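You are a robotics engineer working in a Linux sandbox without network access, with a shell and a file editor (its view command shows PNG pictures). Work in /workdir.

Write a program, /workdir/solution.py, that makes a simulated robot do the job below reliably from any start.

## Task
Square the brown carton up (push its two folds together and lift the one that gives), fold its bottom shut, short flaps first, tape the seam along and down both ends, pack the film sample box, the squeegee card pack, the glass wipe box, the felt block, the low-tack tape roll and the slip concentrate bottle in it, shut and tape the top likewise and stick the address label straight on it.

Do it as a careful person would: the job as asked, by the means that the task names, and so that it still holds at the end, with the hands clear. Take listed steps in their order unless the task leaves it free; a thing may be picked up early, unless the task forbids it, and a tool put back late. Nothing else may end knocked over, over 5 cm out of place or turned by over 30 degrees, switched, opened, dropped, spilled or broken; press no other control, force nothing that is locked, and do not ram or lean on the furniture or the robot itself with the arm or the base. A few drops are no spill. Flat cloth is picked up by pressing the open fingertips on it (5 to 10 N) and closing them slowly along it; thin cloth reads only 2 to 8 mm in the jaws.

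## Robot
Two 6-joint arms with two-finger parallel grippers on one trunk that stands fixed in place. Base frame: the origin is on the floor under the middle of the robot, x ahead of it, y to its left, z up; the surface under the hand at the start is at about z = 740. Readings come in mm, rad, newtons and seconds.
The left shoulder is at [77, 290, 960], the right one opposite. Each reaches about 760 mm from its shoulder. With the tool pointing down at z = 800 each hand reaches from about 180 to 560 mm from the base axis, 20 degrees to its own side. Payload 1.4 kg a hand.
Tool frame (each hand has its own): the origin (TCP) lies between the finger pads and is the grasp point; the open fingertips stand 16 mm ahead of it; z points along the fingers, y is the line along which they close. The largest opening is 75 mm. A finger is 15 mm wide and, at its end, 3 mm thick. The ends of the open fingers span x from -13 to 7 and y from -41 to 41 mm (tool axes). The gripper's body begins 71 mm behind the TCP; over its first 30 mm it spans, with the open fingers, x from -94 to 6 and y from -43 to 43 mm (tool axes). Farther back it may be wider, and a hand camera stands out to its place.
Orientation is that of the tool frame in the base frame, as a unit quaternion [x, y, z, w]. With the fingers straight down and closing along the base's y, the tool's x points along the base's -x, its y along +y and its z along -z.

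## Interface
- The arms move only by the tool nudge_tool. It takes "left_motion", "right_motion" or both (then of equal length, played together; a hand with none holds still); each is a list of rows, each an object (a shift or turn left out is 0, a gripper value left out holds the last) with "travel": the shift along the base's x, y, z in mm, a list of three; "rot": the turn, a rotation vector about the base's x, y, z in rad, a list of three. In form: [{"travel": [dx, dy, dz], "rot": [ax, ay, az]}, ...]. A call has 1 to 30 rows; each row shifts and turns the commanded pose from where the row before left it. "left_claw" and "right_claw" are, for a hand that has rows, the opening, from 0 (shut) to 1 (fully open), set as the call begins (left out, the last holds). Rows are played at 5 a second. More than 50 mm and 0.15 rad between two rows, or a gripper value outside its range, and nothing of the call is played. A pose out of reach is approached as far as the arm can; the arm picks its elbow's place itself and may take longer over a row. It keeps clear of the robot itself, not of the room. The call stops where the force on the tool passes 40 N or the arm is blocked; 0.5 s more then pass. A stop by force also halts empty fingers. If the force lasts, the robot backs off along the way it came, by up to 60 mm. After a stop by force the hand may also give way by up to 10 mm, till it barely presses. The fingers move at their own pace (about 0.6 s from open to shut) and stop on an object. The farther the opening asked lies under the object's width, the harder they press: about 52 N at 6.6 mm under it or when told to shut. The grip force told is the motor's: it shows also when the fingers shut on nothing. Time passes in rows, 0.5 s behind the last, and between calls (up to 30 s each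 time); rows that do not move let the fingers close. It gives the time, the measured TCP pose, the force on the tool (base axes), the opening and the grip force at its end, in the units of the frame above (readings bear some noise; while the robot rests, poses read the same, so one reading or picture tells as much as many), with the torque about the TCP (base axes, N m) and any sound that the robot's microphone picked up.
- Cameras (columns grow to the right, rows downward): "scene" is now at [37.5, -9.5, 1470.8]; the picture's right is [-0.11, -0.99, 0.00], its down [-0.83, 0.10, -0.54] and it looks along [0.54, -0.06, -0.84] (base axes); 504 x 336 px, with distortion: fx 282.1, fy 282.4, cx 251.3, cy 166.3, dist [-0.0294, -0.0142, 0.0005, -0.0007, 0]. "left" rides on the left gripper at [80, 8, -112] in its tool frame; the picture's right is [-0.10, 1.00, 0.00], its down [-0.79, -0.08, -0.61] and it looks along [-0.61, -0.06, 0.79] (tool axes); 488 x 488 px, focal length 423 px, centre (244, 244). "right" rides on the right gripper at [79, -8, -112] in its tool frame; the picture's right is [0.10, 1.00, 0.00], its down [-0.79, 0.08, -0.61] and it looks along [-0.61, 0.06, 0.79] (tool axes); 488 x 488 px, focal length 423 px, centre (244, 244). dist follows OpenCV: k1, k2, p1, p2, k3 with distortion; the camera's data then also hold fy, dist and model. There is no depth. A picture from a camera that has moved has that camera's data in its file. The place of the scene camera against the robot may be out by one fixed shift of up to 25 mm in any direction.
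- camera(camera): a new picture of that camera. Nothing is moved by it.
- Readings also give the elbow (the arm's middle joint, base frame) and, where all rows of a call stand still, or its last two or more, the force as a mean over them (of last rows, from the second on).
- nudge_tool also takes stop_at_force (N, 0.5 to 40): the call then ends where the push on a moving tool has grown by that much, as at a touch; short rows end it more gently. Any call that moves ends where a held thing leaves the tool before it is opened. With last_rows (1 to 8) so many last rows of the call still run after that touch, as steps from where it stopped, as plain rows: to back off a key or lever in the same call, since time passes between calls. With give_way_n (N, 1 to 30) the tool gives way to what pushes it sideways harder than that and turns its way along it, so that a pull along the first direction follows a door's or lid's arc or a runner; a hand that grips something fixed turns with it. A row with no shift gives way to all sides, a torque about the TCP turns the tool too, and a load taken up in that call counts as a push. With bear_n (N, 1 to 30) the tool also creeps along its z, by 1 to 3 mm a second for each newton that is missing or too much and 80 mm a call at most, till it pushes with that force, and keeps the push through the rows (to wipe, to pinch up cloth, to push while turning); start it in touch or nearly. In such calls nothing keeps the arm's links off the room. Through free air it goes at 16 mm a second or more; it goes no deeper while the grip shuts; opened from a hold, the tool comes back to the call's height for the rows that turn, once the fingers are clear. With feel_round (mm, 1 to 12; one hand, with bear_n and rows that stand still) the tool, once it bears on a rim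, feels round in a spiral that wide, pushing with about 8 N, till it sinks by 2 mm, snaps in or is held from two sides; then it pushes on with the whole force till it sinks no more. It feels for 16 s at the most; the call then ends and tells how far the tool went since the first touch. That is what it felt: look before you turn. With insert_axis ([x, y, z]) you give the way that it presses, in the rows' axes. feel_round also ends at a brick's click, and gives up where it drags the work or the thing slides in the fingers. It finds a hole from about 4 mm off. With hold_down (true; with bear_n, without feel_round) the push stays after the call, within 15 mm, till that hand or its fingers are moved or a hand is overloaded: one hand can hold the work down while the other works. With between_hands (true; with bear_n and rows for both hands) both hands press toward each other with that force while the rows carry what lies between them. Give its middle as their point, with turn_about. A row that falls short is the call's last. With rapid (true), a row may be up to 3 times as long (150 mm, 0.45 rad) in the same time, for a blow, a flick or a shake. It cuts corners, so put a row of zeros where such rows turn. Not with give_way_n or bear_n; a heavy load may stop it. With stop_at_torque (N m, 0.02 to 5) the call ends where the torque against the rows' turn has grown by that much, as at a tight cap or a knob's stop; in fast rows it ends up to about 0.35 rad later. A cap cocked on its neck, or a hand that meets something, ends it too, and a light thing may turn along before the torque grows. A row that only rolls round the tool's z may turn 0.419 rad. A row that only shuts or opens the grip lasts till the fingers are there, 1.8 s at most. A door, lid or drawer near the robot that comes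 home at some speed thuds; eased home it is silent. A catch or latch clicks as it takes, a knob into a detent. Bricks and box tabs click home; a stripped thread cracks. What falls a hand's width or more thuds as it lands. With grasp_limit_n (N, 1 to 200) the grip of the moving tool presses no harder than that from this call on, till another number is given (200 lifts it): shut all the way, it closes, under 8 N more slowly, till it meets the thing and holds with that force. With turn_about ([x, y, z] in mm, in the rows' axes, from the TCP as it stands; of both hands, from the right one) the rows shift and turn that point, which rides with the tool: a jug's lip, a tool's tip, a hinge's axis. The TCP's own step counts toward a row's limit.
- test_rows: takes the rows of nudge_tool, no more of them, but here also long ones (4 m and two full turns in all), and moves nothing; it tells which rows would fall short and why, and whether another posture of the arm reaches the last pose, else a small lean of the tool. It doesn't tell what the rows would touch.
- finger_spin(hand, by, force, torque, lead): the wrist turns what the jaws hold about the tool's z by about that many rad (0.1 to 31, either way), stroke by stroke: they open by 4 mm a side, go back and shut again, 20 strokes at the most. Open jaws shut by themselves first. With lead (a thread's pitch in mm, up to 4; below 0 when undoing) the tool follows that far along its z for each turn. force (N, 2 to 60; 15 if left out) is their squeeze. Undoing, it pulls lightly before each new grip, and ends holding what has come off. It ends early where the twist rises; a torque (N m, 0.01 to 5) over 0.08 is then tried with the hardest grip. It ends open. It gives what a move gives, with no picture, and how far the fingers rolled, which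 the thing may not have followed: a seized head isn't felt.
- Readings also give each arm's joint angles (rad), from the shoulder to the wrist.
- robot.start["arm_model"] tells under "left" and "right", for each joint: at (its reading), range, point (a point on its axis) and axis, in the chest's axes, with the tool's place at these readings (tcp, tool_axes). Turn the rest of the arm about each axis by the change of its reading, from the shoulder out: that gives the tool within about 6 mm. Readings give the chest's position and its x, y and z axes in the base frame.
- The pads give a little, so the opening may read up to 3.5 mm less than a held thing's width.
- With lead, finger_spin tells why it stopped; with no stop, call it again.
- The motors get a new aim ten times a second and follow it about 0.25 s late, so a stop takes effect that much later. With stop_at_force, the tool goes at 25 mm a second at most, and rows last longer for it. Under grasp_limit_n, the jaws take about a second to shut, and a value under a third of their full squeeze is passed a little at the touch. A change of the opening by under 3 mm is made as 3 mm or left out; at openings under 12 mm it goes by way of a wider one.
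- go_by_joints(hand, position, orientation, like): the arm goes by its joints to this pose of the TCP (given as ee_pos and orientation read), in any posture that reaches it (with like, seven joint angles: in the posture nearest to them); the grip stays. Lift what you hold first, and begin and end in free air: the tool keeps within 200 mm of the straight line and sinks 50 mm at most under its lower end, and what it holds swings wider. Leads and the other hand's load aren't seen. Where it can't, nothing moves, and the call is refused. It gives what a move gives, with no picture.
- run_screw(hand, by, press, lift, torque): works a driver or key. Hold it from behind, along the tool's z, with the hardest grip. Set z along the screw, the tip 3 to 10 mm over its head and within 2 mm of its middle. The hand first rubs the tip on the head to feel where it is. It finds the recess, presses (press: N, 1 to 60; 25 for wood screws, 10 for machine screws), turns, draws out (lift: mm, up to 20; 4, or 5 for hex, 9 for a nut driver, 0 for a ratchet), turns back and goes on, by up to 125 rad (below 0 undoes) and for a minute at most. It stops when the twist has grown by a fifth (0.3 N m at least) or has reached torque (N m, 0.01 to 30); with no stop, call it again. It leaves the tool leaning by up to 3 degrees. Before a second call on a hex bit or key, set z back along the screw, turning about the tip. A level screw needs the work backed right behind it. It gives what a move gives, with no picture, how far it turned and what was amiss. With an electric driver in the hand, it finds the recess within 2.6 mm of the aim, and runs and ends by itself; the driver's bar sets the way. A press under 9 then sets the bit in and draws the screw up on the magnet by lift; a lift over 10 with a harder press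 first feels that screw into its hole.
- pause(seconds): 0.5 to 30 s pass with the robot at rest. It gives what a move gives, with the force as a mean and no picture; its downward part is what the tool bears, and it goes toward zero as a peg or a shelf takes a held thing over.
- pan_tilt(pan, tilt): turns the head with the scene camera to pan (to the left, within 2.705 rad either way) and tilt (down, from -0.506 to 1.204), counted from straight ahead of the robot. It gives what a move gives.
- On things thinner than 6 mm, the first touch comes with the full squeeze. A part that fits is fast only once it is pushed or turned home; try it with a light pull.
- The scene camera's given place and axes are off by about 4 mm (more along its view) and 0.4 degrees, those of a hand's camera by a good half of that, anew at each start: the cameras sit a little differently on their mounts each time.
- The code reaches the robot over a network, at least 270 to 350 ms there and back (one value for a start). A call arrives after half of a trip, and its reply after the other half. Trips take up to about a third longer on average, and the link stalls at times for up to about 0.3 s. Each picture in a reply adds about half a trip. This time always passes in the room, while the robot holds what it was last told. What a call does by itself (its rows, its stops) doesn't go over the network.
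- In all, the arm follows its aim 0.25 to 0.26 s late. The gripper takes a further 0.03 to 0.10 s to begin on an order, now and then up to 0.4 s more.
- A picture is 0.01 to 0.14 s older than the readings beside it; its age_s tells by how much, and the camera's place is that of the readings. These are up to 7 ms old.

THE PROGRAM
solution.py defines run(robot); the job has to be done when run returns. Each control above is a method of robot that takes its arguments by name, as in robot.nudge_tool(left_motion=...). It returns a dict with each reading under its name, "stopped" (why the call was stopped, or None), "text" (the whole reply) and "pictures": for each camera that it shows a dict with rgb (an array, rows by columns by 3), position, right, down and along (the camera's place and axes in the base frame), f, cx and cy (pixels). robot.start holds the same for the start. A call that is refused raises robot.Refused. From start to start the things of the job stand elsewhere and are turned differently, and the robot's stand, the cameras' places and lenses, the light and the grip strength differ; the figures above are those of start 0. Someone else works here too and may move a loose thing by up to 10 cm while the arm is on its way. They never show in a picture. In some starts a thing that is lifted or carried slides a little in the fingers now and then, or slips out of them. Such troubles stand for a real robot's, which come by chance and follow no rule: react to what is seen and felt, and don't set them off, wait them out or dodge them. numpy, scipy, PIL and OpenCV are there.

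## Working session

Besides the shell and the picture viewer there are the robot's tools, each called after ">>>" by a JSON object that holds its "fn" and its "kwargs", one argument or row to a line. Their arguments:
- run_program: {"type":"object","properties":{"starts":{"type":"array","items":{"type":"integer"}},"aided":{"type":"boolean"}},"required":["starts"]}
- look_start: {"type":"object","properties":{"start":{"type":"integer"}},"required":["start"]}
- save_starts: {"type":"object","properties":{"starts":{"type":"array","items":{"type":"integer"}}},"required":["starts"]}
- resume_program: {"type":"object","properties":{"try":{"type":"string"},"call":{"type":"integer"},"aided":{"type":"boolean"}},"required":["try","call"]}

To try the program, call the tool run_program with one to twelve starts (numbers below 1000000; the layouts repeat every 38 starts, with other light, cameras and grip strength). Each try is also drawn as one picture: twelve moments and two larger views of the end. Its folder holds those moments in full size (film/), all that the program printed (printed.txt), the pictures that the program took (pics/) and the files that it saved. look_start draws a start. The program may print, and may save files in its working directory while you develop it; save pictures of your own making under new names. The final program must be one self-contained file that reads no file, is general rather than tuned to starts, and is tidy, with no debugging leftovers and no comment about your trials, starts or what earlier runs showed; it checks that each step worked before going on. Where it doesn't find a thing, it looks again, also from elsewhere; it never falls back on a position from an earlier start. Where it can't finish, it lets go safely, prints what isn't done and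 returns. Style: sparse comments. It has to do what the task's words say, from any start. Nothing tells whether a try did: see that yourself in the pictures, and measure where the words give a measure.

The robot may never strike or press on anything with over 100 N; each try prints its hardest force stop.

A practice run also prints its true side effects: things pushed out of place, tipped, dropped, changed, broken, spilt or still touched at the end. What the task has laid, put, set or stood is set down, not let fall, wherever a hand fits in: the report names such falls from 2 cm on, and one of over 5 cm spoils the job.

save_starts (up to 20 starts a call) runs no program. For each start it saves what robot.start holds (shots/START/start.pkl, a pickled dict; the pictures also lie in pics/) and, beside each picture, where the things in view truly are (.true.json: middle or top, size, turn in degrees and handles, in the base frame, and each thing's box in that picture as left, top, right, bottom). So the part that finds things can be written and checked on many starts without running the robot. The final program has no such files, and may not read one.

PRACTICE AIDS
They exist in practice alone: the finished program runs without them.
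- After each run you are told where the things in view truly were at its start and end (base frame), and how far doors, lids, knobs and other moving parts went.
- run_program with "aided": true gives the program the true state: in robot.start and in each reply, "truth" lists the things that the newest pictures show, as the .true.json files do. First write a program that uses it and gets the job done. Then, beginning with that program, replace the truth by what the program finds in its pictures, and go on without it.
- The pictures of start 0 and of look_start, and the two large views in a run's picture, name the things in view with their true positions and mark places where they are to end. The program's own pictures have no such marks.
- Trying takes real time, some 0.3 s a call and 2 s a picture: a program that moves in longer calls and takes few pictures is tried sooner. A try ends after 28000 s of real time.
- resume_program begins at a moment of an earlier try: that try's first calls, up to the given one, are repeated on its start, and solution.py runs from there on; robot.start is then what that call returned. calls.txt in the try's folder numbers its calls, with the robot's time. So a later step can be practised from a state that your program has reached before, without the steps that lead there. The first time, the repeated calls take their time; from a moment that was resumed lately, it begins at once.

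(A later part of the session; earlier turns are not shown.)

>>> {"fn": "run_program", "kwargs": {
  "starts": [152,155,159,167,168,169,170,171,172,173,174,185],
  "aided": false
}}

```text
start 152: the program ran to its end; ended at 1934 s after 944 calls; force stops 1, the hardest at 40 N; side effects: none; picture: runs/101_start152/film.png
truly, at the start (base frame, mm): brown carton middle [445.0, -115.0, 742.0], turned -90.0 degrees; film sample box middle [670.0, 211.0, 758.0], turned -158.0 degrees; brown carton inside top [400.0, -115.0, 818.0], turned -90.0 degrees; squeegee card pack middle [492.0, 97.0, 749.0], turned -65.0 degrees; glass wipe box middle [366.0, 216.0, 754.0], turned -145.0 degrees; felt block middle [645.0, -32.0, 752.0], turned -114.0 degrees; low-tack tape roll middle [477.0, 298.0, 749.0], turned -98.0 degrees; slip concentrate bottle middle [394.0, 91.0, 775.0], turned 23.0 degrees; address label middle [630.0, -435.0, 815.0], turned -90.0 degrees; brown carton left bottom flap middle [360.0, -80.0, 748.0], turned to 0.0 degrees (shut 90.0, open 0.0); brown carton front bottom flap middle [356.0, -115.0, 742.0], turned to 0.0 degrees (shut 90.0, open 0.0); brown carton back bottom flap middle [356.0, -265.0, 751.0], turned to 0.0 degrees (shut 90.0, open 0.0); brown carton left wall middle [445.0, -80.0, 748.0], turned to 2.0 degrees (shut 90.0, open 0.0); brown carton back wall middle [445.0, -265.0, 751.0], turned to 178.0 degrees (shut 90.0, open 0.0); brown carton left top flap middle [530.0, -80.0, 748.0], turned to 0.0 degrees (shut 90.0, open 0.0); brown carton front top flap middle [534.0, -115.0, 742.0], turned to 0.0 degrees (shut 90.0, open 0.0)
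truly, at the end (base frame, mm): brown carton middle [465.0, -18.0, 792.0], turned -39.0 degrees; address label middle [398.0, -101.0, 845.0], turned -128.0 degrees; red tape gun middle [472.0, -544.0, 769.0], turned 1.0 degrees; brown carton back wall middle [373.0, -141.0, 792.0], turned to 92.3 degrees (shut 90.0, open 0.0); brown carton back top flap middle [397.0, -111.0, 843.0], turned to 90.1 degrees (shut 90.0, open 0.0)
truly, parts that move: brown carton left bottom flap turns from 90 (shut) to 0 (open) degrees: 0 at the start, -1 to 98.6 on the way, 89.7 at the end; brown carton front bottom flap turns from 90 (shut) to 0 (open) degrees: 0 at the start, -0.1 to 90.5 on the way, 90 at the end; brown carton back bottom flap turns from 90 (shut) to 0 (open) degrees: 0 at the start, -16.4 to 90.3 on the way, 90 at the end; brown carton left wall turns from 90 (shut) to 0 (open) degrees: 2 at the start, 2 to 135 on the way, 87.7 at the end; brown carton back wall turns from 90 (shut) to 0 (open) degrees: 178 at the start, 45 to 178 on the way, 92.3 at the end; brown carton left top flap turns from 90 (shut) to 0 (open) degrees: 0 at the start, -1.4 to 105.9 on the way, 89.9 at the end; brown carton front top flap turns from 90 (shut) to 0 (open) degrees: 0 at the start, -14.1 to 90.3 on the way, 90.2 at the end; brown carton back top flap turns from 90 (shut) to 0 (open) degrees: 0 at the start, 0 to 90.3 on the way, 90.1 at the end
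TROUBLE 1273s felt block could not take the felt block
left: []

start 155: the program ran to its end; ended at 613 s after 290 calls; force stops 0; side effects: none; picture: runs/101_start155/film.png
truly, at the start (base frame, mm): film sample box middle [553.0, 242.0, 758.0], turned 75.0 degrees; brown carton inside top [449.0, 0.0, 818.0], turned -96.0 degrees; squeegee card pack middle [699.0, 426.0, 749.0], turned 20.0 degrees; glass wipe box middle [424.0, 176.0, 754.0], turned -72.0 degrees; felt block middle [542.0, 425.0, 752.0], turned 23.0 degrees; low-tack tape roll middle [647.0, 230.0, 749.0], turned 164.0 degrees; slip concentrate bottle middle [445.0, 307.0, 775.0], turned -89.0 degrees; address label middle [784.0, -308.0, 815.0], turned -99.0 degrees; brown carton back bottom flap middle [389.0, -144.0, 751.0], turned to 0.0 degrees (shut 90.0, open 0.0); brown carton front bottom flap middle [405.0, 5.0, 742.0], turned to 0.0 degrees (shut 90.0, open 0.0); brown carton left bottom flap middle [412.0, 39.0, 748.0], turned to 0.0 degrees (shut 90.0, open 0.0); brown carton back wall middle [478.0, -153.0, 751.0], turned to 178.0 degrees (shut 90.0, open 0.0); brown carton left wall middle [497.0, 31.0, 748.0], turned to 2.0 degrees (shut 90.0, open 0.0); brown carton back top flap middle [566.0, -162.0, 751.0], turned to 0.0 degrees (shut 90.0, open 0.0); brown carton front top flap middle [582.0, -13.0, 742.0], turned to 0.0 degrees (shut 90.0, open 0.0); brown carton left top flap middle [581.0, 22.0, 748.0], turned to 0.0 degrees (shut 90.0, open 0.0)
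truly, at the end (base frame, mm): brown carton middle [430.0, -147.0, 866.0], turned -42.0 degrees; film sample box middle [467.0, 473.0, 758.0], turned 23.0 degrees; squeegee card pack middle [699.0, 426.0, 749.0], turned 20.0 degrees; glass wipe box middle [679.0, 330.0, 754.0], turned 4.0 degrees; felt block middle [542.0, 425.0, 752.0], turned 23.0 degrees; low-tack tape roll middle [647.0, 230.0, 749.0], turned 164.0 degrees; slip concentrate bottle middle [445.0, 307.0, 775.0], turned -89.0 degrees; address label middle [784.0, -308.0, 815.0], turned -99.0 degrees; brown carton front bottom flap middle [450.0, -124.0, 941.0], turned to 51.9 degrees (shut 90.0, open 0.0)
truly, parts that move: brown carton back bottom flap turns from 90 (shut) to 0 (open) degrees: 0 at the start, -17.6 to 84.1 on the way, 48.9 at the end; brown carton front bottom flap turns from 90 (shut) to 0 (open) degrees: 0 at the start, -0.9 to 90.6 on the way, 51.9 at the end; brown carton left bottom flap turns from 90 (shut) to 0 (open) degrees: 0 at the start, -1.4 to 98.7 on the way, 87.6 at the end; brown carton back wall turns from 90 (shut) to 0 (open) degrees: 178 at the start, 45 to 178 on the way, 90.7 at the end; brown carton left wall turns from 90 (shut) to 0 (open) degrees: 2 at the start, 2 to 135 on the way, 89.3 at the end; brown carton back top flap turns from 90 (shut) to 0 (open) degrees: 0 at the start, -0.3 to 3 on the way, -0.3 at the end; brown carton front top flap turns from 90 (shut) to 0 (open) degrees: 0 at the start, 0 to 3.3 on the way, 0.8 at the end; brown carton left top flap turns from 90 (shut) to 0 (open) degrees: 0 at the start, 0 to 6.2 on the way, 1 at the end
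TROUBLE 561s fold and tape the bottom a thing slipped out of the right hand
TROUBLE 570s fold and tape the bottom found no way to reach the tape gun
TROUBLE 579s fold and tape the bottom found no way to reach the tape gun
TROUBLE 588s fold and tape the bottom found no way to reach the tape gun
TROUBLE 596s fold and tape the bottom found no way to reach the tape gun
TROUBLE 605s fold and tape the bottom found no way to reach the tape gun
left: ['fold and tape the bottom', 'turn it over']

start 159: the program ran to its end; ended at 1581 s after 748 calls; force stops 0; side effects: none; picture: runs/101_start159/film.png
truly, at the start (base frame, mm): brown carton middle [345.0, -115.0, 742.0], turned -90.0 degrees; film sample box middle [547.0, -60.0, 758.0], turned 67.0 degrees; brown carton inside top [300.0, -115.0, 818.0], turned -90.0 degrees; squeegee card pack middle [472.0, 118.0, 749.0], turned -122.0 degrees; glass wipe box middle [488.0, 256.0, 754.0], turned 115.0 degrees; felt block middle [412.0, 291.0, 752.0], turned -76.0 degrees; low-tack tape roll middle [578.0, 72.0, 749.0], turned -121.0 degrees; slip concentrate bottle middle [252.0, 143.0, 775.0], turned 88.0 degrees; address label middle [530.0, -435.0, 815.0], turned -90.0 degrees; brown carton left wall middle [345.0, -80.0, 748.0], turned to 2.0 degrees (shut 90.0, open 0.0); brown carton left bottom flap middle [260.0, -80.0, 748.0], turned to 0.0 degrees (shut 90.0, open 0.0); brown carton front bottom flap middle [256.0, -115.0, 742.0], turned to 0.0 degrees (shut 90.0, open 0.0); brown carton back wall middle [345.0, -265.0, 751.0], turned to 178.0 degrees (shut 90.0, open 0.0); brown carton back bottom flap middle [256.0, -265.0, 751.0], turned to 0.0 degrees (shut 90.0, open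 0.0); brown carton left top flap middle [430.0, -80.0, 748.0], turned to 0.0 degrees (shut 90.0, open 0.0); brown carton front top flap middle [434.0, -115.0, 742.0], turned to 0.0 degrees (shut 90.0, open 0.0)
truly, at the end (base frame, mm): brown carton middle [469.0, -21.0, 792.0], turned -39.0 degrees; address label middle [404.0, -105.0, 845.0], turned -127.0 degrees; red tape gun middle [384.0, -558.0, 769.0], turned 0.0 degrees; label feeder middle [556.0, -435.0, 777.0], turned -90.0 degrees; brown carton back wall middle [375.0, -143.0, 792.0], turned to 91.1 degrees (shut 90.0, open 0.0); brown carton back top flap middle [399.0, -113.0, 843.0], turned to 90.1 degrees (shut 90.0, open 0.0)
truly, parts that move: brown carton left wall turns from 90 (shut) to 0 (open) degrees: 2 at the start, 2 to 135 on the way, 88.9 at the end; brown carton left bottom flap turns from 90 (shut) to 0 (open) degrees: 0 at the start, -0.3 to 105.2 on the way, 89.8 at the end; brown carton front bottom flap turns from 90 (shut) to 0 (open) degrees: 0 at the start, -0.2 to 91 on the way, 90 at the end; brown carton back wall turns from 90 (shut) to 0 (open) degrees: 178 at the start, 45 to 178 on the way, 91.1 at the end; brown carton back bottom flap turns from 90 (shut) to 0 (open) degrees: 0 at the start, -16.4 to 90.3 on the way, 90 at the end; brown carton left top flap turns from 90 (shut) to 0 (open) degrees: 0 at the start, -0.5 to 109.5 on the way, 89.8 at the end; brown carton front top flap turns from 90 (shut) to 0 (open) degrees: 0 at the start, -14.2 to 90.1 on the way, 90 at the end; brown carton back top flap turns from 90 (shut) to 0 (open) degrees: 0 at the start, 0 to 90.4 on the way, 90.1 at the end
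left: []

start 167: the program ran to its end; ended at 5644 s after 2950 calls; force stops 0; side effects: none; picture: runs/101_start167/film.png
truly, at the start (base frame, mm): brown carton middle [445.0, 35.0, 742.0], turned -90.0 degrees; film sample box middle [599.0, 401.0, 758.0], turned -113.0 degrees; brown carton inside top [400.0, 35.0, 818.0], turned -90.0 degrees; squeegee card pack middle [481.0, 327.0, 749.0], turned 11.0 degrees; glass wipe box middle [629.0, 127.0, 754.0], turned 49.0 degrees; felt block middle [365.0, 252.0, 752.0], turned 155.0 degrees; low-tack tape roll middle [314.0, 398.0, 749.0], turned 112.0 degrees; slip concentrate bottle middle [697.0, 279.0, 775.0], turned -142.0 degrees; brown carton back bottom flap middle [356.0, -115.0, 751.0], turned to 0.0 degrees (shut 90.0, open 0.0); brown carton front bottom flap middle [356.0, 35.0, 742.0], turned to 0.0 degrees (shut 90.0, open 0.0); brown carton left bottom flap middle [360.0, 70.0, 748.0], turned to 0.0 degrees (shut 90.0, open 0.0); brown carton back wall middle [445.0, -115.0, 751.0], turned to 178.0 degrees (shut 90.0, open 0.0); brown carton left wall middle [445.0, 70.0, 748.0], turned to 2.0 degrees (shut 90.0, open 0.0); brown carton left top flap middle [530.0, 70.0, 748.0], turned to 0.0 degrees (shut 90.0, open 0.0); brown carton back top flap middle [534.0, -115.0, 751.0], turned to 0.0 degrees (shut 90.0, open 0.0); brown carton front top flap middle [534.0, 35.0, 742.0], turned to 0.0 degrees (shut 90.0, open 0.0)
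truly, at the end (base frame, mm): brown carton middle [468.0, -10.0, 792.0], turned -37.0 degrees; film sample box middle [376.0, -77.0, 765.0], turned -38.0 degrees; brown carton inside top [421.0, -71.0, 748.0], turned -37.0 degrees; squeegee card pack middle [422.0, -53.0, 755.0], turned -40.0 degrees; glass wipe box middle [495.0, -95.0, 771.0], turned 140.0 degrees; felt block middle [402.0, -93.0, 795.0], turned 142.0 degrees; low-tack tape roll middle [449.0, -154.0, 757.0], turned -4.0 degrees; slip concentrate bottle middle [440.0, -72.0, 798.0], turned -180.0 degrees; address label middle [630.0, -285.0, 815.0], turned -90.0 degrees; red tape gun middle [440.0, -459.0, 769.0], turned 33.0 degrees; brown carton back top flap middle [373.0, -124.0, 881.0], turned to 8.6 degrees (shut 90.0, open 0.0); brown carton back wall middle [369.0, -128.0, 792.0], turned to 87.6 degrees (shut 90.0, open 0.0)
truly, parts that move: brown carton back bottom flap turns from 90 (shut) to 0 (open) degrees: 0 at the start, -17.5 to 90.3 on the way, 89.9 at the end; brown carton front bottom flap turns from 90 (shut) to 0 (open) degrees: 0 at the start, -0.6 to 90.7 on the way, 90 at the end; brown carton left bottom flap turns from 90 (shut) to 0 (open) degrees: 0 at the start, -0.5 to 97.4 on the way, 89.7 at the end; brown carton back wall turns from 90 (shut) to 0 (open) degrees: 178 at the start, 45 to 178 on the way, 87.6 at the end; brown carton left wall turns from 90 (shut) to 0 (open) degrees: 2 at the start, 2 to 135 on the way, 92.4 at the end; brown carton left top flap turns from 90 (shut) to 0 (open) degrees: 0 at the start, -1.4 to 99.7 on the way, 87.5 at the end; brown carton back top flap turns from 90 (shut) to 0 (open) degrees: 0 at the start, -1.3 to 26 on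 the way, 8.6 at the end; brown carton front top flap turns from 90 (shut) to 0 (open) degrees: 0 at the start, -16.3 to 3 on the way, -4.5 at the end
TROUBLE 1774s fold and tape the top the top flaps do not stay folded
TROUBLE 2548s fold and tape the top the top flaps do not stay folded
TROUBLE 3295s fold and tape the top the top flaps do not stay folded
TROUBLE 4059s fold and tape the top the top flaps do not stay folded
TROUBLE 4862s fold and tape the top the top flaps do not stay folded
TROUBLE 5634s fold and tape the top the top flaps do not stay folded
left: ['fold and tape the top', 'put the tape gun back']

start 168: the program ran to its end; ended at 2005 s after 1028 calls; force stops 1, the hardest at 40 N; side effects: none; picture: runs/101_start168/film.png
truly, at the start (base frame, mm): brown carton middle [474.0, -123.0, 742.0], turned -81.0 degrees; film sample box middle [720.0, 128.0, 758.0], turned 99.0 degrees; brown carton inside top [430.0, -131.0, 818.0], turned -81.0 degrees; squeegee card pack middle [642.0, 306.0, 749.0], turned 59.0 degrees; glass wipe box middle [584.0, 156.0, 754.0], turned -64.0 degrees; felt block middle [614.0, 62.0, 752.0], turned 5.0 degrees; low-tack tape roll middle [456.0, 207.0, 749.0], turned 44.0 degrees; slip concentrate bottle middle [510.0, 68.0, 775.0], turned 109.0 degrees; brown carton left bottom flap middle [384.0, -102.0, 748.0], turned to 0.0 degrees (shut 90.0, open 0.0); brown carton front bottom flap middle [386.0, -138.0, 742.0], turned to 0.0 degrees (shut 90.0, open 0.0); brown carton left wall middle [468.0, -89.0, 748.0], turned to 2.0 degrees (shut 90.0, open 0.0); brown carton back bottom flap middle [410.0, -286.0, 751.0], turned to 0.0 degrees (shut 90.0, open 0.0); brown carton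 back wall middle [498.0, -271.0, 751.0], turned to 178.0 degrees (shut 90.0, open 0.0); brown carton left top flap middle [552.0, -75.0, 748.0], turned to 0.0 degrees (shut 90.0, open 0.0); brown carton front top flap middle [561.0, -109.0, 742.0], turned to 0.0 degrees (shut 90.0, open 0.0); brown carton back top flap middle [586.0, -257.0, 751.0], turned to 0.0 degrees (shut 90.0, open 0.0)
truly, at the end (base frame, mm): brown carton middle [534.0, 1.0, 792.0], turned -29.0 degrees; address label middle [485.0, -95.0, 845.0], turned -120.0 degrees
truly, parts that move: brown carton left bottom flap turns from 90 (shut) to 0 (open) degrees: 0 at the start, -1.2 to 108.4 on the way, 89.8 at the end; brown carton front bottom flap turns from 90 (shut) to 0 (open) degrees: 0 at the start, -0.1 to 91 on the way, 90 at the end; brown carton left wall turns from 90 (shut) to 0 (open) degrees: 2 at the start, 2 to 135 on the way, 89.4 at the end; brown carton back bottom flap turns from 90 (shut) to 0 (open) degrees: 0 at the start, -14.1 to 90.4 on the way, 90 at the end; brown carton back wall turns from 90 (shut) to 0 (open) degrees: 178 at the start, 45 to 178 on the way, 90.6 at the end; brown carton left top flap turns from 90 (shut) to 0 (open) degrees: 0 at the start, -1.5 to 120.6 on the way, 89.9 at the end; brown carton front top flap turns from 90 (shut) to 0 (open) degrees: 0 at the start, -8.2 to 90.3 on the way, 90.2 at the end; brown carton back top flap turns from 90 (shut) to 0 (open) degrees: 0 at the start, -0.2 to 90.3 on the way, 90.1 at the end
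TROUBLE 695s fold and tape the bottom found no way to hold the carton
TROUBLE 1659s fold and tape the top the roller has left its track
left: []

start 169: the program ran to its end; ended at 1559 s after 735 calls; force stops 0; side effects: none; picture: runs/101_start169/film.png
truly, at the start (base frame, mm): brown carton middle [482.0, 128.0, 742.0], turned -68.0 degrees; film sample box middle [692.0, 448.0, 758.0], turned -117.0 degrees; brown carton inside top [440.0, 111.0, 818.0], turned -68.0 degrees; squeegee card pack middle [555.0, 503.0, 749.0], turned -82.0 degrees; glass wipe box middle [690.0, 182.0, 754.0], turned 139.0 degrees; felt block middle [393.0, 371.0, 752.0], turned 108.0 degrees; low-tack tape roll middle [530.0, 313.0, 749.0], turned -69.0 degrees; slip concentrate bottle middle [521.0, 408.0, 775.0], turned 70.0 degrees; brown carton left bottom flap middle [390.0, 128.0, 748.0], turned to 0.0 degrees (shut 90.0, open 0.0); brown carton left wall middle [468.0, 160.0, 748.0], turned to 2.0 degrees (shut 90.0, open 0.0); brown carton front bottom flap middle [399.0, 94.0, 742.0], turned to 0.0 degrees (shut 90.0, open 0.0); brown carton back bottom flap middle [456.0, -45.0, 751.0], turned to 0.0 degrees (shut 90.0, open 0.0); brown carton right bottom flap middle [473.0, -76.0, 744.0], turned to -0.0 degrees (shut 90.0, open 0.0); brown carton left top flap middle [547.0, 193.0, 748.0], turned to 0.0 degrees (shut 90.0, open 0.0); brown carton front top flap middle [564.0, 162.0, 742.0], turned to 0.0 degrees (shut 90.0, open 0.0); brown carton back wall middle [539.0, -11.0, 751.0], turned to 178.0 degrees (shut 90.0, open 0.0)
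truly, at the end (base frame, mm): brown carton middle [504.0, 31.0, 792.0], turned -30.0 degrees; address label middle [452.0, -62.0, 845.0], turned -120.0 degrees; red tape gun middle [527.0, -356.0, 769.0], turned 13.0 degrees
truly, parts that move: brown carton left bottom flap turns from 90 (shut) to 0 (open) degrees: 0 at the start, -0.6 to 106.3 on the way, 89.7 at the end; brown carton left wall turns from 90 (shut) to 0 (open) degrees: 2 at the start, 2 to 135 on the way, 89.1 at the end; brown carton front bottom flap turns from 90 (shut) to 0 (open) degrees: 0 at the start, 0 to 91.1 on the way, 90 at the end; brown carton back bottom flap turns from 90 (shut) to 0 (open) degrees: 0 at the start, -19.3 to 90.3 on the way, 90 at the end; brown carton right bottom flap turns from 90 (shut) to 0 (open) degrees: -0 at the start, -0.1 to 159 on the way, 89.7 at the end; brown carton left top flap turns from 90 (shut) to 0 (open) degrees: 0 at the start, 0 to 99.7 on the way, 89.9 at the end; brown carton front top flap turns from 90 (shut) to 0 (open) degrees: 0 at the start, -17 to 90.3 on the way, 90.2 at the end; brown carton back wall turns from 90 (shut) to 0 (open) degrees: 178 at the start, 45 to 178 on the way, 90.9 at the end
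left: []

start 170: the program ran to its end; ended at 4310 s after 1547 calls; force stops 0; side effects: none; picture: runs/101_start170/film.png
truly, at the start (base frame, mm): brown carton middle [433.0, 12.0, 742.0], turned -114.0 degrees; film sample box middle [458.0, 237.0, 758.0], turned -14.0 degrees; brown carton inside top [392.0, 30.0, 818.0], turned -114.0 degrees; squeegee card pack middle [604.0, 163.0, 749.0], turned 40.0 degrees; glass wipe box middle [275.0, 177.0, 754.0], turned -76.0 degrees; felt block middle [290.0, 344.0, 752.0], turned 151.0 degrees; low-tack tape roll middle [477.0, 384.0, 749.0], turned -163.0 degrees; slip concentrate bottle middle [584.0, 265.0, 775.0], turned -125.0 degrees; address label middle [563.0, -247.0, 815.0], turned -93.0 degrees; brown carton back bottom flap middle [291.0, -89.0, 751.0], turned to 0.0 degrees (shut 90.0, open 0.0); brown carton left bottom flap middle [369.0, 78.0, 748.0], turned to 0.0 degrees (shut 90.0, open 0.0); brown carton back wall middle [372.0, -125.0, 751.0], turned to 178.0 degrees (shut 90.0, open 0.0); brown carton front bottom flap middle [352.0, 48.0, 742.0], turned to 0.0 degrees (shut 90.0, open 0.0); brown carton left wall middle [447.0, 44.0, 748.0], turned to 2.0 degrees (shut 90.0, open 0.0); brown carton back top flap middle [454.0, -161.0, 751.0], turned to 0.0 degrees (shut 90.0, open 0.0); brown carton front top flap middle [514.0, -24.0, 742.0], turned to 0.0 degrees (shut 90.0, open 0.0)
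truly, at the end (base frame, mm): brown carton middle [479.0, 29.0, 793.0], turned -29.0 degrees; film sample box middle [454.0, -80.0, 778.0], turned -29.0 degrees; squeegee card pack middle [444.0, -18.0, 755.0], turned -29.0 degrees; glass wipe box middle [523.0, -46.0, 761.0], turned -29.0 degrees; felt block middle [361.0, -28.0, 759.0], turned 151.0 degrees; low-tack tape roll middle [499.0, -109.0, 757.0], turned 106.0 degrees; slip concentrate bottle middle [468.0, -39.0, 798.0], turned -142.0 degrees; address label middle [563.0, -247.0, 815.0], turned -93.0 degrees; red tape gun middle [426.0, -461.0, 769.0], turned 44.0 degrees; brown carton back top flap middle [404.0, -105.0, 881.0], turned to 1.5 degrees (shut 90.0, open 0.0)
truly, parts that move: brown carton back bottom flap turns from 90 (shut) to 0 (open) degrees: 0 at the start, -16.6 to 90.3 on the way, 89.8 at the end; brown carton left bottom flap turns from 90 (shut) to 0 (open) degrees: 0 at the start, -1.3 to 97.9 on the way, 89.7 at the end; brown carton back wall turns from 90 (shut) to 0 (open) degrees: 178 at the start, 45 to 178 on the way, 89.8 at the end; brown carton front bottom flap turns from 90 (shut) to 0 (open) degrees: 0 at the start, -0.1 to 90.8 on the way, 89.8 at the end; brown carton left wall turns from 90 (shut) to 0 (open) degrees: 2 at the start, 2 to 135 on the way, 90 at the end; brown carton back top flap turns from 90 (shut) to 0 (open) degrees: 0 at the start, -3.7 to 9.1 on the way, 1.5 at the end; brown carton front top flap turns from 90 (shut) to 0 (open) degrees: 0 at the start, -15 to 1.2 on the way, -4.1 at the end; brown carton left top flap turns from 90 (shut) to 0 (open) degrees: 0 at the start, -1.4 to 94.8 on the way, 53.6 at the end
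TROUBLE 1499s fold and tape the top the top flaps do not stay folded
TROUBLE 2069s fold and tape the top the top flaps do not stay folded
TROUBLE 2643s fold and tape the top the top flaps do not stay folded
TROUBLE 3194s fold and tape the top the top flaps do not stay folded
TROUBLE 3738s fold and tape the top the top flaps do not stay folded
TROUBLE 4301s fold and tape the top the top flaps do not stay folded
left: ['fold and tape the top', 'put the tape gun back']

start 171: the program ran to its end; ended at 1527 s after 706 calls; force stops 0; side effects: none; picture: runs/101_start171/film.png
truly, at the start (base frame, mm): brown carton middle [423.0, 87.0, 742.0], turned -80.0 degrees; film sample box middle [585.0, 459.0, 758.0], turned 104.0 degrees; brown carton inside top [379.0, 80.0, 818.0], turned -80.0 degrees; squeegee card pack middle [579.0, 298.0, 749.0], turned -76.0 degrees; glass wipe box middle [489.0, 331.0, 754.0], turned 7.0 degrees; felt block middle [430.0, 250.0, 752.0], turned -161.0 degrees; low-tack tape roll middle [392.0, 468.0, 749.0], turned 13.0 degrees; slip concentrate bottle middle [383.0, 324.0, 775.0], turned 80.0 degrees; brown carton back bottom flap middle [361.0, -76.0, 751.0], turned to 0.0 degrees (shut 90.0, open 0.0); brown carton front bottom flap middle [335.0, 72.0, 742.0], turned to 0.0 degrees (shut 90.0, open 0.0); brown carton left bottom flap middle [333.0, 107.0, 748.0], turned to 0.0 degrees (shut 90.0, open 0.0); brown carton back wall middle [449.0, -60.0, 751.0], turned to 178.0 degrees (shut 90.0, open 0.0); brown carton left wall middle [416.0, 122.0, 748.0], turned to 2.0 degrees (shut 90.0, open 0.0); brown carton left top flap middle [500.0, 137.0, 748.0], turned to 0.0 degrees (shut 90.0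, open 0.0); brown carton back top flap middle [536.0, -45.0, 751.0], turned to 0.0 degrees (shut 90.0, open 0.0); brown carton front top flap middle [510.0, 103.0, 742.0], turned to 0.0 degrees (shut 90.0, open 0.0)
truly, at the end (base frame, mm): address label middle [406.0, -103.0, 845.0], turned -132.0 degrees; red tape gun middle [452.0, -337.0, 769.0], turned -6.0 degrees; brown carton back wall middle [370.0, -138.0, 792.0], turned to 91.9 degrees (shut 90.0, open 0.0); brown carton back top flap middle [395.0, -109.0, 843.0], turned to 90.2 degrees (shut 90.0, open 0.0)
truly, parts that move: brown carton back bottom flap turns from 90 (shut) to 0 (open) degrees: 0 at the start, -16.9 to 90.4 on the way, 90 at the end; brown carton front bottom flap turns from 90 (shut) to 0 (open) degrees: 0 at the start, 0 to 90.8 on the way, 90 at the end; brown carton left bottom flap turns from 90 (shut) to 0 (open) degrees: 0 at the start, -1.4 to 106.2 on the way, 89.7 at the end; brown carton back wall turns from 90 (shut) to 0 (open) degrees: 178 at the start, 45 to 178 on the way, 91.9 at the end; brown carton left wall turns from 90 (shut) to 0 (open) degrees: 2 at the start, 2 to 135 on the way, 88.1 at the end; brown carton left top flap turns from 90 (shut) to 0 (open) degrees: 0 at the start, -1.5 to 122.3 on the way, 89.9 at the end; brown carton back top flap turns from 90 (shut) to 0 (open) degrees: 0 at the start, 0 to 90.3 on the way, 90.2 at the end; brown carton front top flap turns from 90 (shut) to 0 (open) degrees: 0 at the start, -15.9 to 90.3 on the way, 90.2 at the end
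left: []

start 172: the program ran to its end; ended at 1479 s after 726 calls; force stops 1, the hardest at 40 N; side effects: none; picture: runs/101_start172/film.png
truly, at the start (base frame, mm): film sample box middle [451.0, 215.0, 758.0], turned -140.0 degrees; brown carton inside top [350.0, -65.0, 818.0], turned -90.0 degrees; squeegee card pack middle [572.0, -13.0, 749.0], turned -180.0 degrees; glass wipe box middle [336.0, 232.0, 754.0], turned -4.0 degrees; felt block middle [269.0, 100.0, 752.0], turned -35.0 degrees; low-tack tape roll middle [486.0, 324.0, 749.0], turned -150.0 degrees; slip concentrate bottle middle [400.0, 123.0, 775.0], turned -12.0 degrees; address label middle [580.0, -385.0, 815.0], turned -90.0 degrees; brown carton back bottom flap middle [306.0, -215.0, 751.0], turned to 0.0 degrees (shut 90.0, open 0.0); brown carton front bottom flap middle [306.0, -65.0, 742.0], turned to 0.0 degrees (shut 90.0, open 0.0); brown carton left bottom flap middle [310.0, -30.0, 748.0], turned to 0.0 degrees (shut 90.0, open 0.0); brown carton back wall middle [395.0, -215.0, 751.0], turned to 178.0 degrees (shut 90.0, open 0.0); brown carton left wall middle [395.0, -30.0, 748.0], turned to 2.0 degrees (shut 90.0, open 0.0); brown carton back top flap middle [484.0, -215.0, 751.0], turned to 0.0 degrees (shut 90.0, open 0.0); brown carton front top flap middle [484.0, -65.0, 742.0], turned to 0.0 degrees (shut 90.0, open 0.0); brown carton left top flap middle [480.0, -30.0, 748.0], turned to 0.0 degrees (shut 90.0, open 0.0)
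truly, at the end (base frame, mm): address label middle [398.0, -110.0, 845.0], turned -130.0 degrees; red tape gun middle [420.0, -493.0, 769.0], turned 2.0 degrees; brown carton back wall middle [358.0, -144.0, 792.0], turned to 90.4 degrees (shut 90.0, open 0.0); brown carton back top flap middle [384.0, -116.0, 843.0], turned to 90.1 degrees (shut 90.0, open 0.0)
truly, parts that move: brown carton back bottom flap turns from 90 (shut) to 0 (open) degrees: 0 at the start, -18.3 to 90.4 on the way, 90 at the end; brown carton front bottom flap turns from 90 (shut) to 0 (open) degrees: 0 at the start, -0.1 to 90.8 on the way, 90 at the end; brown carton left bottom flap turns from 90 (shut) to 0 (open) degrees: 0 at the start, -2.3 to 98.6 on the way, 89.7 at the end; brown carton back wall turns from 90 (shut) to 0 (open) degrees: 178 at the start, 45 to 178 on the way, 90.4 at the end; brown carton left wall turns from 90 (shut) to 0 (open) degrees: 2 at the start, 2 to 135 on the way, 89.6 at the end; brown carton back top flap turns from 90 (shut) to 0 (open) degrees: 0 at the start, 0 to 90.3 on the way, 90.1 at the end; brown carton front top flap turns from 90 (shut) to 0 (open) degrees: 0 at the start, -13.7 to 90.3 on the way, 90.2 at the end; brown carton left top flap turns from 90 (shut) to 0 (open) degrees: 0 at the start, -0.1 to 96.9 on the way, 89.9 at the end
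left: []

start 173: the program ran to its end; ended at 3766 s after 1538 calls; force stops 0; side effects: none; picture: runs/101_start173/film.png
truly, at the start (base frame, mm): film sample box middle [598.0, 140.0, 758.0], turned -120.0 degrees; brown carton inside top [490.0, -111.0, 818.0], turned -168.0 degrees; squeegee card pack middle [452.0, 136.0, 749.0], turned -89.0 degrees; glass wipe box middle [261.0, 34.0, 754.0], turned 126.0 degrees; felt block middle [456.0, 44.0, 752.0], turned -171.0 degrees; low-tack tape roll middle [261.0, 155.0, 749.0], turned 1.0 degrees; slip concentrate bottle middle [419.0, 270.0, 775.0], turned -59.0 degrees; brown carton back wall middle [353.0, -186.0, 751.0], turned to 178.0 degrees (shut 90.0, open 0.0); brown carton back top flap middle [372.0, -273.0, 751.0], turned to 0.0 degrees (shut 90.0, open 0.0); brown carton back bottom flap middle [334.0, -100.0, 751.0], turned to 0.0 degrees (shut 90.0, open 0.0); brown carton front top flap middle [518.0, -241.0, 742.0], turned to 0.0 degrees (shut 90.0, open 0.0); brown carton left wall middle [533.0, -147.0, 748.0], turned to 2.0 degrees (shut 90.0, open 0.0); brown carton front bottom flap middle [480.0, -68.0, 742.0], turned to 0.0 degrees (shut 90.0, open 0.0); brown carton left top flap middle [552.0, -230.0, 748.0], turned to 0.0 degrees (shut 90.0, open 0.0); brown carton left bottom flap middle [515.0, -64.0, 748.0], turned to 0.0 degrees (shut 90.0, open 0.0); red tape gun middle [419.0, -496.0, 769.0], turned 2.0 degrees
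truly, at the end (base frame, mm): brown carton middle [464.0, -28.0, 792.0], turned -37.0 degrees; address label middle [396.0, -118.0, 845.0], turned -128.0 degrees; red tape gun middle [419.0, -498.0, 769.0], turned 1.0 degrees; brown carton back wall middle [369.0, -148.0, 792.0], turned to 88.2 degrees (shut 90.0, open 0.0); brown carton back top flap middle [392.0, -117.0, 843.0], turned to 90.0 degrees (shut 90.0, open 0.0)
truly, parts that move: brown carton back wall turns from 90 (shut) to 0 (open) degrees: 178 at the start, 45 to 178 on the way, 88.2 at the end; brown carton back top flap turns from 90 (shut) to 0 (open) degrees: 0 at the start, -3.5 to 90.6 on the way, 90 at the end; brown carton back bottom flap turns from 90 (shut) to 0 (open) degrees: 0 at the start, -14 to 90.4 on the way, 90 at the end; brown carton front top flap turns from 90 (shut) to 0 (open) degrees: 0 at the start, -18.7 to 90.3 on the way, 90.2 at the end; brown carton left wall turns from 90 (shut) to 0 (open) degrees: 2 at the start, 2 to 135 on the way, 91.8 at the end; brown carton front bottom flap turns from 90 (shut) to 0 (open) degrees: 0 at the start, -0.1 to 90.7 on the way, 90 at the end; brown carton left top flap turns from 90 (shut) to 0 (open) degrees: 0 at the start, -0.6 to 114.4 on the way, 89.9 at the end; brown carton left bottom flap turns from 90 (shut) to 0 (open) degrees: 0 at the start, -3.2 to 101.1 on the way, 89.7 at the end
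TROUBLE 1786s fold and tape the top the top flaps do not stay folded
TROUBLE 2359s fold and tape the top the top flaps do not stay folded
TROUBLE 2977s fold and tape the top the top flaps do not stay folded
left: []

start 174: the program ran to its end; ended at 1704 s after 813 calls; force stops 0; side effects: none; picture: runs/101_start174/film.png
truly, at the start (base frame, mm): brown carton middle [495.0, -115.0, 742.0], turned -90.0 degrees; film sample box middle [627.0, 58.0, 758.0], turned 6.0 degrees; brown carton inside top [450.0, -115.0, 818.0], turned -90.0 degrees; squeegee card pack middle [572.0, 213.0, 749.0], turned 7.0 degrees; glass wipe box middle [663.0, -108.0, 754.0], turned -106.0 degrees; felt block middle [665.0, 152.0, 752.0], turned 67.0 degrees; low-tack tape roll middle [411.0, 200.0, 749.0], turned -114.0 degrees; slip concentrate bottle middle [557.0, 289.0, 775.0], turned 52.0 degrees; address label middle [680.0, -435.0, 815.0], turned -90.0 degrees; brown carton back bottom flap middle [406.0, -265.0, 751.0], turned to 0.0 degrees (shut 90.0, open 0.0); brown carton front bottom flap middle [406.0, -115.0, 742.0], turned to 0.0 degrees (shut 90.0, open 0.0); brown carton left bottom flap middle [410.0, -80.0, 748.0], turned to 0.0 degrees (shut 90.0, open 0.0); brown carton back wall middle [495.0, -265.0, 751.0], turned to 178.0 degrees (shut 90.0, open 0.0); brown carton left wall middle [495.0, -80.0, 748.0], turned to 2.0 degrees (shut 90.0, open 0.0); brown carton back top flap middle [584.0, -265.0, 751.0], turned to 0.0 degrees (shut 90.0, open 0.0); brown carton front top flap middle [584.0, -115.0, 742.0], turned to 0.0 degrees (shut 90.0, open 0.0)
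truly, at the end (base frame, mm): brown carton middle [500.0, -3.0, 792.0], turned -30.0 degrees; address label middle [447.0, -98.0, 845.0], turned -121.0 degrees; red tape gun middle [515.0, -546.0, 769.0], turned 2.0 degrees
truly, parts that move: brown carton back bottom flap turns from 90 (shut) to 0 (open) degrees: 0 at the start, -17.9 to 90.3 on the way, 90 at the end; brown carton front bottom flap turns from 90 (shut) to 0 (open) degrees: 0 at the start, -0.9 to 90.6 on the way, 90 at the end; brown carton left bottom flap turns from 90 (shut) to 0 (open) degrees: 0 at the start, -1.4 to 105.6 on the way, 89.8 at the end; brown carton back wall turns from 90 (shut) to 0 (open) degrees: 178 at the start, 45 to 178 on the way, 90.2 at the end; brown carton left wall turns from 90 (shut) to 0 (open) degrees: 2 at the start, 2 to 135 on the way, 89.8 at the end; brown carton back top flap turns from 90 (shut) to 0 (open) degrees: 0 at the start, 0 to 90.4 on the way, 90.1 at the end; brown carton front top flap turns from 90 (shut) to 0 (open) degrees: 0 at the start, -7.1 to 90.3 on the way, 90.1 at the end; brown carton left top flap turns from 90 (shut) to 0 (open) degrees: 0 at the start, -1.4 to 97.6 on the way, 89.8 at the end
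left: []

start 185: the program ran to its end; ended at 1549 s after 759 calls; force stops 0; side effects: none; picture: runs/101_start185/film.png
truly, at the start (base frame, mm): brown carton middle [409.0, 53.0, 742.0], turned -7.0 degrees; film sample box middle [601.0, 224.0, 758.0], turned 12.0 degrees; brown carton inside top [404.0, 8.0, 818.0], turned -7.0 degrees; squeegee card pack middle [501.0, 352.0, 749.0], turned -73.0 degrees; glass wipe box middle [349.0, 261.0, 754.0], turned -102.0 degrees; felt block middle [325.0, 382.0, 752.0], turned 98.0 degrees; low-tack tape roll middle [623.0, 368.0, 749.0], turned -46.0 degrees; slip concentrate bottle middle [418.0, 341.0, 775.0], turned 56.0 degrees; brown carton left bottom flap middle [364.0, -27.0, 748.0], turned to 0.0 degrees (shut 90.0, open 0.0); brown carton left wall middle [374.0, 57.0, 748.0], turned to 2.0 degrees (shut 90.0, open 0.0); brown carton front bottom flap middle [398.0, -35.0, 742.0], turned to 0.0 degrees (shut 90.0, open 0.0); brown carton left top flap middle [384.0, 141.0, 748.0], turned to 0.0 degrees (shut 90.0, open 0.0); brown carton front top flap middle [420.0, 141.0, 742.0], turned to 0.0 degrees (shut 90.0, open 0.0); brown carton back bottom flap middle [547.0, -54.0, 751.0], turned to 0.0 degrees (shut 90.0, open 0.0); brown carton back wall middle [558.0, 35.0, 751.0], turned to 178.0 degrees (shut 90.0, open 0.0); brown carton back top flap middle [568.0, 123.0, 751.0], turned to 0.0 degrees (shut 90.0, open 0.0)
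truly, at the end (base frame, mm): brown carton middle [465.0, -27.0, 792.0], turned -37.0 degrees; address label middle [398.0, -112.0, 845.0], turned -127.0 degrees; red tape gun middle [455.0, -282.0, 769.0], turned -20.0 degrees; brown carton back wall middle [374.0, -151.0, 792.0], turned to 90.9 degrees (shut 90.0, open 0.0); brown carton back top flap middle [397.0, -120.0, 843.0], turned to 90.1 degrees (shut 90.0, open 0.0)
truly, parts that move: brown carton left bottom flap turns from 90 (shut) to 0 (open) degrees: 0 at the start, -1.5 to 108.9 on the way, 89.7 at the end; brown carton left wall turns from 90 (shut) to 0 (open) degrees: 2 at the start, 2 to 135 on the way, 89.1 at the end; brown carton front bottom flap turns from 90 (shut) to 0 (open) degrees: 0 at the start, -0.1 to 90.9 on the way, 90 at the end; brown carton left top flap turns from 90 (shut) to 0 (open) degrees: 0 at the start, -1.1 to 97.2 on the way, 89.9 at the end; brown carton front top flap turns from 90 (shut) to 0 (open) degrees: 0 at the start, -17.2 to 90.4 on the way, 90.2 at the end; brown carton back bottom flap turns from 90 (shut) to 0 (open) degrees: 0 at the start, -17.5 to 90.4 on the way, 90 at the end; brown carton back wall turns from 90 (shut) to 0 (open) degrees: 178 at the start, 45 to 178 on the way, 90.9 at the end; brown carton back top flap turns from 90 (shut) to 0 (open) degrees: 0 at the start, -0.2 to 90.4 on the way, 90.1 at the end
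TROUBLE 922s film sample box a thing slipped out of the left hand
left: []
```

```bash
cd /workdir; W=170 tools/lg 101_167 'CK move it' 'TROUBLE' | head -70; echo ------; W=170 tools/lg 101_170 'CK move it' 'TROUBLE' | head -50
```

```text
CK move it to be taped 1080s call +550
survey v114 1087s 0.95 0.86 100 at 399,-85,794 y-47 sh89
CK shut top 1087s call +552
 choose fold a short top flap [1.7, 'right', 0, 200, 30]
survey v115 1092s 0.94 0.85 84 at 399,-85,794 y-47 sh89
 press 1096s nobox | l e-2,-3,1 F0,0,1 r e1,-2,0 F2,-1,5 
 press 1098s nobox | r e1,-2,1 F2,0,6 
 press 1100s nobox | l e-2,-3,1 F0,0,1 r e-1,1,-3 F0,1,6 
 press 1102s nobox | l e-2,-3,1 F0,0,1 r e-4,-3,-5 F0,0,5 
survey v116 1112s 0.95 0.84 101 at 399,-84,794 y-47 sh89 Rt49/?
CK shut top 1112s call +563
 choose set the right top flap [5.0, 'right', -20]
survey v117 1117s 0.94 0.84 91 at 399,-85,794 y-47 sh89 Rt49/?
 level 1123s nobox | l e-3,-3,0 F0,0,0 r e-11,-2,-13 F0,1,3 
 deep 1125s nobox | l e-3,-3,0 F0,0,0 r e-13,-2,-6 F-1,0,5 
 squeezed 1126s nobox | l e-3,-3,0 F0,0,0 r e-17,2,-5 F-2,1,5 
survey v118 1150s 0.96 0.86 94 at 399,-86,794 y-47 sh89 Rt74/?
CK shut top 1150s call +576
 choose fold a short top flap [9.8, 'right', 0, 160, -30]
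survey v119 1155s 0.91 0.91 41 at 399,-86,794 y-47 sh89 Rt74/?
 press 1159s nobox | l e-3,-3,0 F0,0,0 r e-5,2,0 F-2,2,5 
 press 1161s nobox | l e-3,-3,0 F0,0,0 r e-5,2,1 F-1,1,5 
 press 1162s nobox | l e-3,-3,0 F0,0,0 r e-2,-1,-2 F0,0,5 
 press 1165s nobox | l e-3,-3,0 F0,0,0 r e-3,-1,-1 F0,0,5 
survey v120 1178s 0.96 0.91 100 at 399,-86,794 y-47 sh89 Lt49/? Rt72/?
CK shut top 1178s call +587
 choose fold the long top flaps [5.5, -15, 20, -60, 20, -20, 45, -90]
survey v121 1185s 0.94 0.89 59 at 400,-85,794 y-47 sh89 Lt49/? Rt72/?
 pinned 1193s nobox | l e-4,2,-4 F0,-1,2 
 press 1196s nobox | l e-2,4,-5 F0,0,3 r e-2,-4,0 F-6,-8,12 
 press 1198s nobox | l e-1,4,-4 F0,0,2 r e3,-4,11 F-5,-7,15 
 press 1199s nobox | l e-1,5,-4 F0,0,3 r e10,0,28 F-6,-8,17 
survey v122 1210s 0.92 0.90 116 at 414,-54,794 y-34 sh89 Lt55/? Rt73/?
CK shut top 1210s call +602
 clasps [(18, [0.0, 0.71, 0.71], 45), (6, [0.29, 0.8, 0.52], 65)]
 clasps [(14, [0.0, 0.72, 0.69], 65), (13, [0.29, 0.8, 0.52], 65)]
 clasps [(16, [0.25, -0.68, 0.69], 65), (17, [0.0, 0.64, 0.77], 55)]
 choose move the carton [24.9]
survey v123 1216s 0.93 0.90 113 at 414,-54,794 y-34 sh89 Lt55/? Rt73/?
 clasped 1224s nobox | l e1,0,0 F5,3,-2 r e3,0,2 F-5,-6,0 
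 tips [-3 0 0] [1 0 2] 1225s nobox | r e2,-1,3 F-6,-7,1 
 tips [-3 1 0] [1 0 2] 1226s nobox | l e-4,1,0 F5,4,-1 r e2,-1,4 F-6,-7,1 
 tips [-1 0 0] [1 0 1] 1228s nobox | l e-3,2,0 F4,5,-1 r e2,-1,4 F-7,-7,1 
survey v124 1232s 0.93 0.92 98 at 402,-85,794 y-47 sh89 Lt55/? Rt73/?
 choose fold the long top flaps [5.1, -15, 20, -60, 32, -20, 30, -90]
survey v125 1239s 0.94 0.92 54 at 402,-85,794 y-47 sh89 Lt55/? Rt73/?
 pinned 1245s nobox | l e-5,4,-4 F-1,1,4 
 press 1248s nobox | l e-5,5,-4 F0,1,4 r e-4,-4,-1 F-6,-7,11 
 press 1250s nobox | l e-2,8,-4 F0,1,5 r e3,-6,10 F-6,-9,16 
 press 1252s nobox | l e-1,8,-4 F0,1,4 r e5,1,23 F-5,-6,15 
survey v126 1261s 0.91 0.91 114 at 414,-67,794 y-37 sh89 Bt5/? Lt95/? Rt73/?
CK shut top 1261s call +628
 clasps [(18, [0.0, 0.71, 0.71], 45), (6, [0.29, 0.8, 0.52], 65)]
 clasps [(17, [0.0, 0.72, 0.69], 65), (13, [0.29, 0.8, 0.52], 65)]
 clasps [(16, [0.25, -0.68, 0.69], 65), (17, [-0.0, -0.75, 0.66], 45)]
 choose move the carton [25.0]
survey v127 1268s 0.92 0.90 119 at 414,-67,794 y-37 sh89 Bt5/? Lt95/? Rt73/?
 clasped 1277s nobox | l e1,0,0 F5,3,-1 
 tips [-2 1 0] [ 1 -1 0] 1278s nobox | l e-2,1,-1 F5,4,-1 r e1,-1,0 F-4,-6,1 
 tips [-2 1 -1] [ 0 -2 0] 1280s nobox | l e-3,1,-1 F5,3,-1 r e1,-2,0 F-5,-6,1 
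 tips [-1 0 -1] [ 0 -1 0] 1281s nobox | l e-3,2,-2 F5,3,-1 r e2,-2,1 F-6,-6,2 
survey v128 1285s 0.89 0.92 105 at 403,-84,794 y-47 sh89 Bt5/? Lt95/? Rt73/?
 choose fold the long top flaps [5.0, -15, 20, -60, 32, -20, 45, -90]
survey v129 1297s 0.94 0.89 62 at 403,-84,794 y-47 sh89 Bt5/? Lt95/? Rt73/?
 pinned 1304s nobox | l e-3,3,-4 F2,-2,0 
 press 1308s nobox | l e-2,3,-4 F2,-2,0 r e-7,-2,-1 F-6,-6,11 
 press 1309s nobox | l e0,4,-4 F3,-2,0 r e-2,-1,11 F-5,-6,14 
 press 1311s nobox | l e0,4,-4 F3,-2,0 r e5,2,26 F-6,-7,16 
survey v130 1321s 0.91 0.91 121 at 423,-61,794 y-40 sh89 Bt5/? Lt95/? Rt72/?
CK shut top 1321s call +658
------
CK move it to be taped 989s call +467
survey v97 995s 0.89 0.82 94 at 445,-44,794 y-28 sh89
CK shut top 995s call +469
 choose fold a short top flap [2.9, 'right', 0, 200, 30]
survey v98 1001s 0.94 0.80 89 at 444,-44,794 y-29 sh89
 press 1005s nobox | r e3,-1,1 F2,-1,5 
 press 1007s nobox | r e1,0,1 F1,0,6 
 press 1009s nobox | r e-4,3,-7 F0,1,5 
 press 1011s nobox | r e-4,-3,-9 F0,0,4 
survey v99 1021s 0.90 0.80 98 at 444,-44,794 y-28 sh89 Rt52/?
CK shut top 1021s call +480
 choose set the right top flap [4.6, 'right', -20]
survey v100 1027s 0.93 0.79 97 at 444,-44,794 y-29 sh89 Rt52/?
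 level 1034s nobox | l e-3,-2,-2 F0,0,-2 r e-8,-1,-13 F0,1,4 
 deep 1035s nobox | l e-3,-2,-2 F0,0,-2 r e-6,-2,2 F-2,0,8 
 squeezed 1037s nobox | l e-3,-2,-2 F0,0,-2 r e-12,1,3 F-2,1,8 
survey v101 1061s 0.91 0.82 105 at 446,-45,794 y-29 sh89 Rt71/?
CK shut top 1061s call +493
 choose set the right top flap [1.2, 'right', -30]
survey v102 1067s 0.91 0.81 99 at 446,-45,794 y-29 sh89 Rt71/?
 level 1072s nobox | l e-3,-2,-2 F0,0,-2 r e-13,-4,-22 F1,1,2 
 deep 1074s nobox | l e-3,-2,-2 F0,0,-2 r e-13,-3,0 F-3,-1,8 
 squeezed 1076s nobox | l e-3,-2,-2 F0,0,-2 r e-18,-1,1 F-4,-1,9 
survey v103 1100s 0.91 0.82 105 at 445,-45,794 y-29 sh89 Rt71/?
CK shut top 1100s call +505
 choose set the right top flap [4.8, 'right', -20]
survey v104 1106s 0.91 0.81 97 at 445,-45,794 y-29 sh89 Rt71/?
 level 1109s nobox | l e-4,-2,-2 F0,0,-2 r e-9,-1,-13 F0,1,4 
 deep 1111s nobox | l e-4,-2,-2 F0,0,-2 r e-9,0,0 F-2,-1,7 
 squeezed 1112s nobox | l e-4,-2,-2 F0,0,-2 r e-14,4,1 F-2,1,6 
survey v105 1136s 0.91 0.82 104 at 446,-46,794 y-29 sh89 Rt72/?
CK shut top 1136s call +515
 choose fold a short top flap [5.3, 'right', 0, 160, 0]
survey v106 1142s 0.93 0.88 47 at 445,-45,794 y-29 sh89 Rt72/?
 press 1146s nobox | l e-4,-2,-2 F0,0,-2 r e-5,3,0 F-2,1,5 
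 press 1148s nobox | l e-4,-2,-2 F0,0,-2 r e-3,2,-1 F-1,1,5 
 press 1150s nobox | l e-4,-2,-2 F0,0,-2 r e-2,1,-6 F-1,1,4 
 press 1152s nobox | l e-4,-2,-2 F0,0,-2 r e-5,4,-4 F-2,1,5 
survey v107 1165s 0.91 0.87 118 at 445,-46,794 y-29 sh89 Lt49/? Rt71/?
CK shut top 1165s call +526
 choose set the right top flap [0.7, 'right', -45]
survey v108 1170s 0.91 0.86 112 at 445,-46,794 y-29 sh89 Lt49/? Rt71/?
 level 1176s nobox | l e-5,-3,-2 F0,0,-2 r e-9,-3,4 F-2,-1,8 
 deep 1177s nobox | l e-5,-3,-2 F0,0,-2 r e-1,0,3 F-1,0,6 
 squeezed 1179s nobox | l e-5,-3,-2 F0,0,-2 r e-11,2,7 F-5,-3,12 
survey v109 1203s 0.90 0.86 116 at 444,-45,794 y-28 sh89 Lt49/? Rt71/?
CK shut top 1203s call +538
 choose set the right top flap [1.2, 'right', -30]
survey v110 1208s 0.91 0.86 111 at 444,-45,794 y-28 sh89 Lt49/? Rt71/?
 level 1215s nobox | l e-5,-3,-2 F0,0,-2 r e-13,-4,-12 F0,1,4 
```

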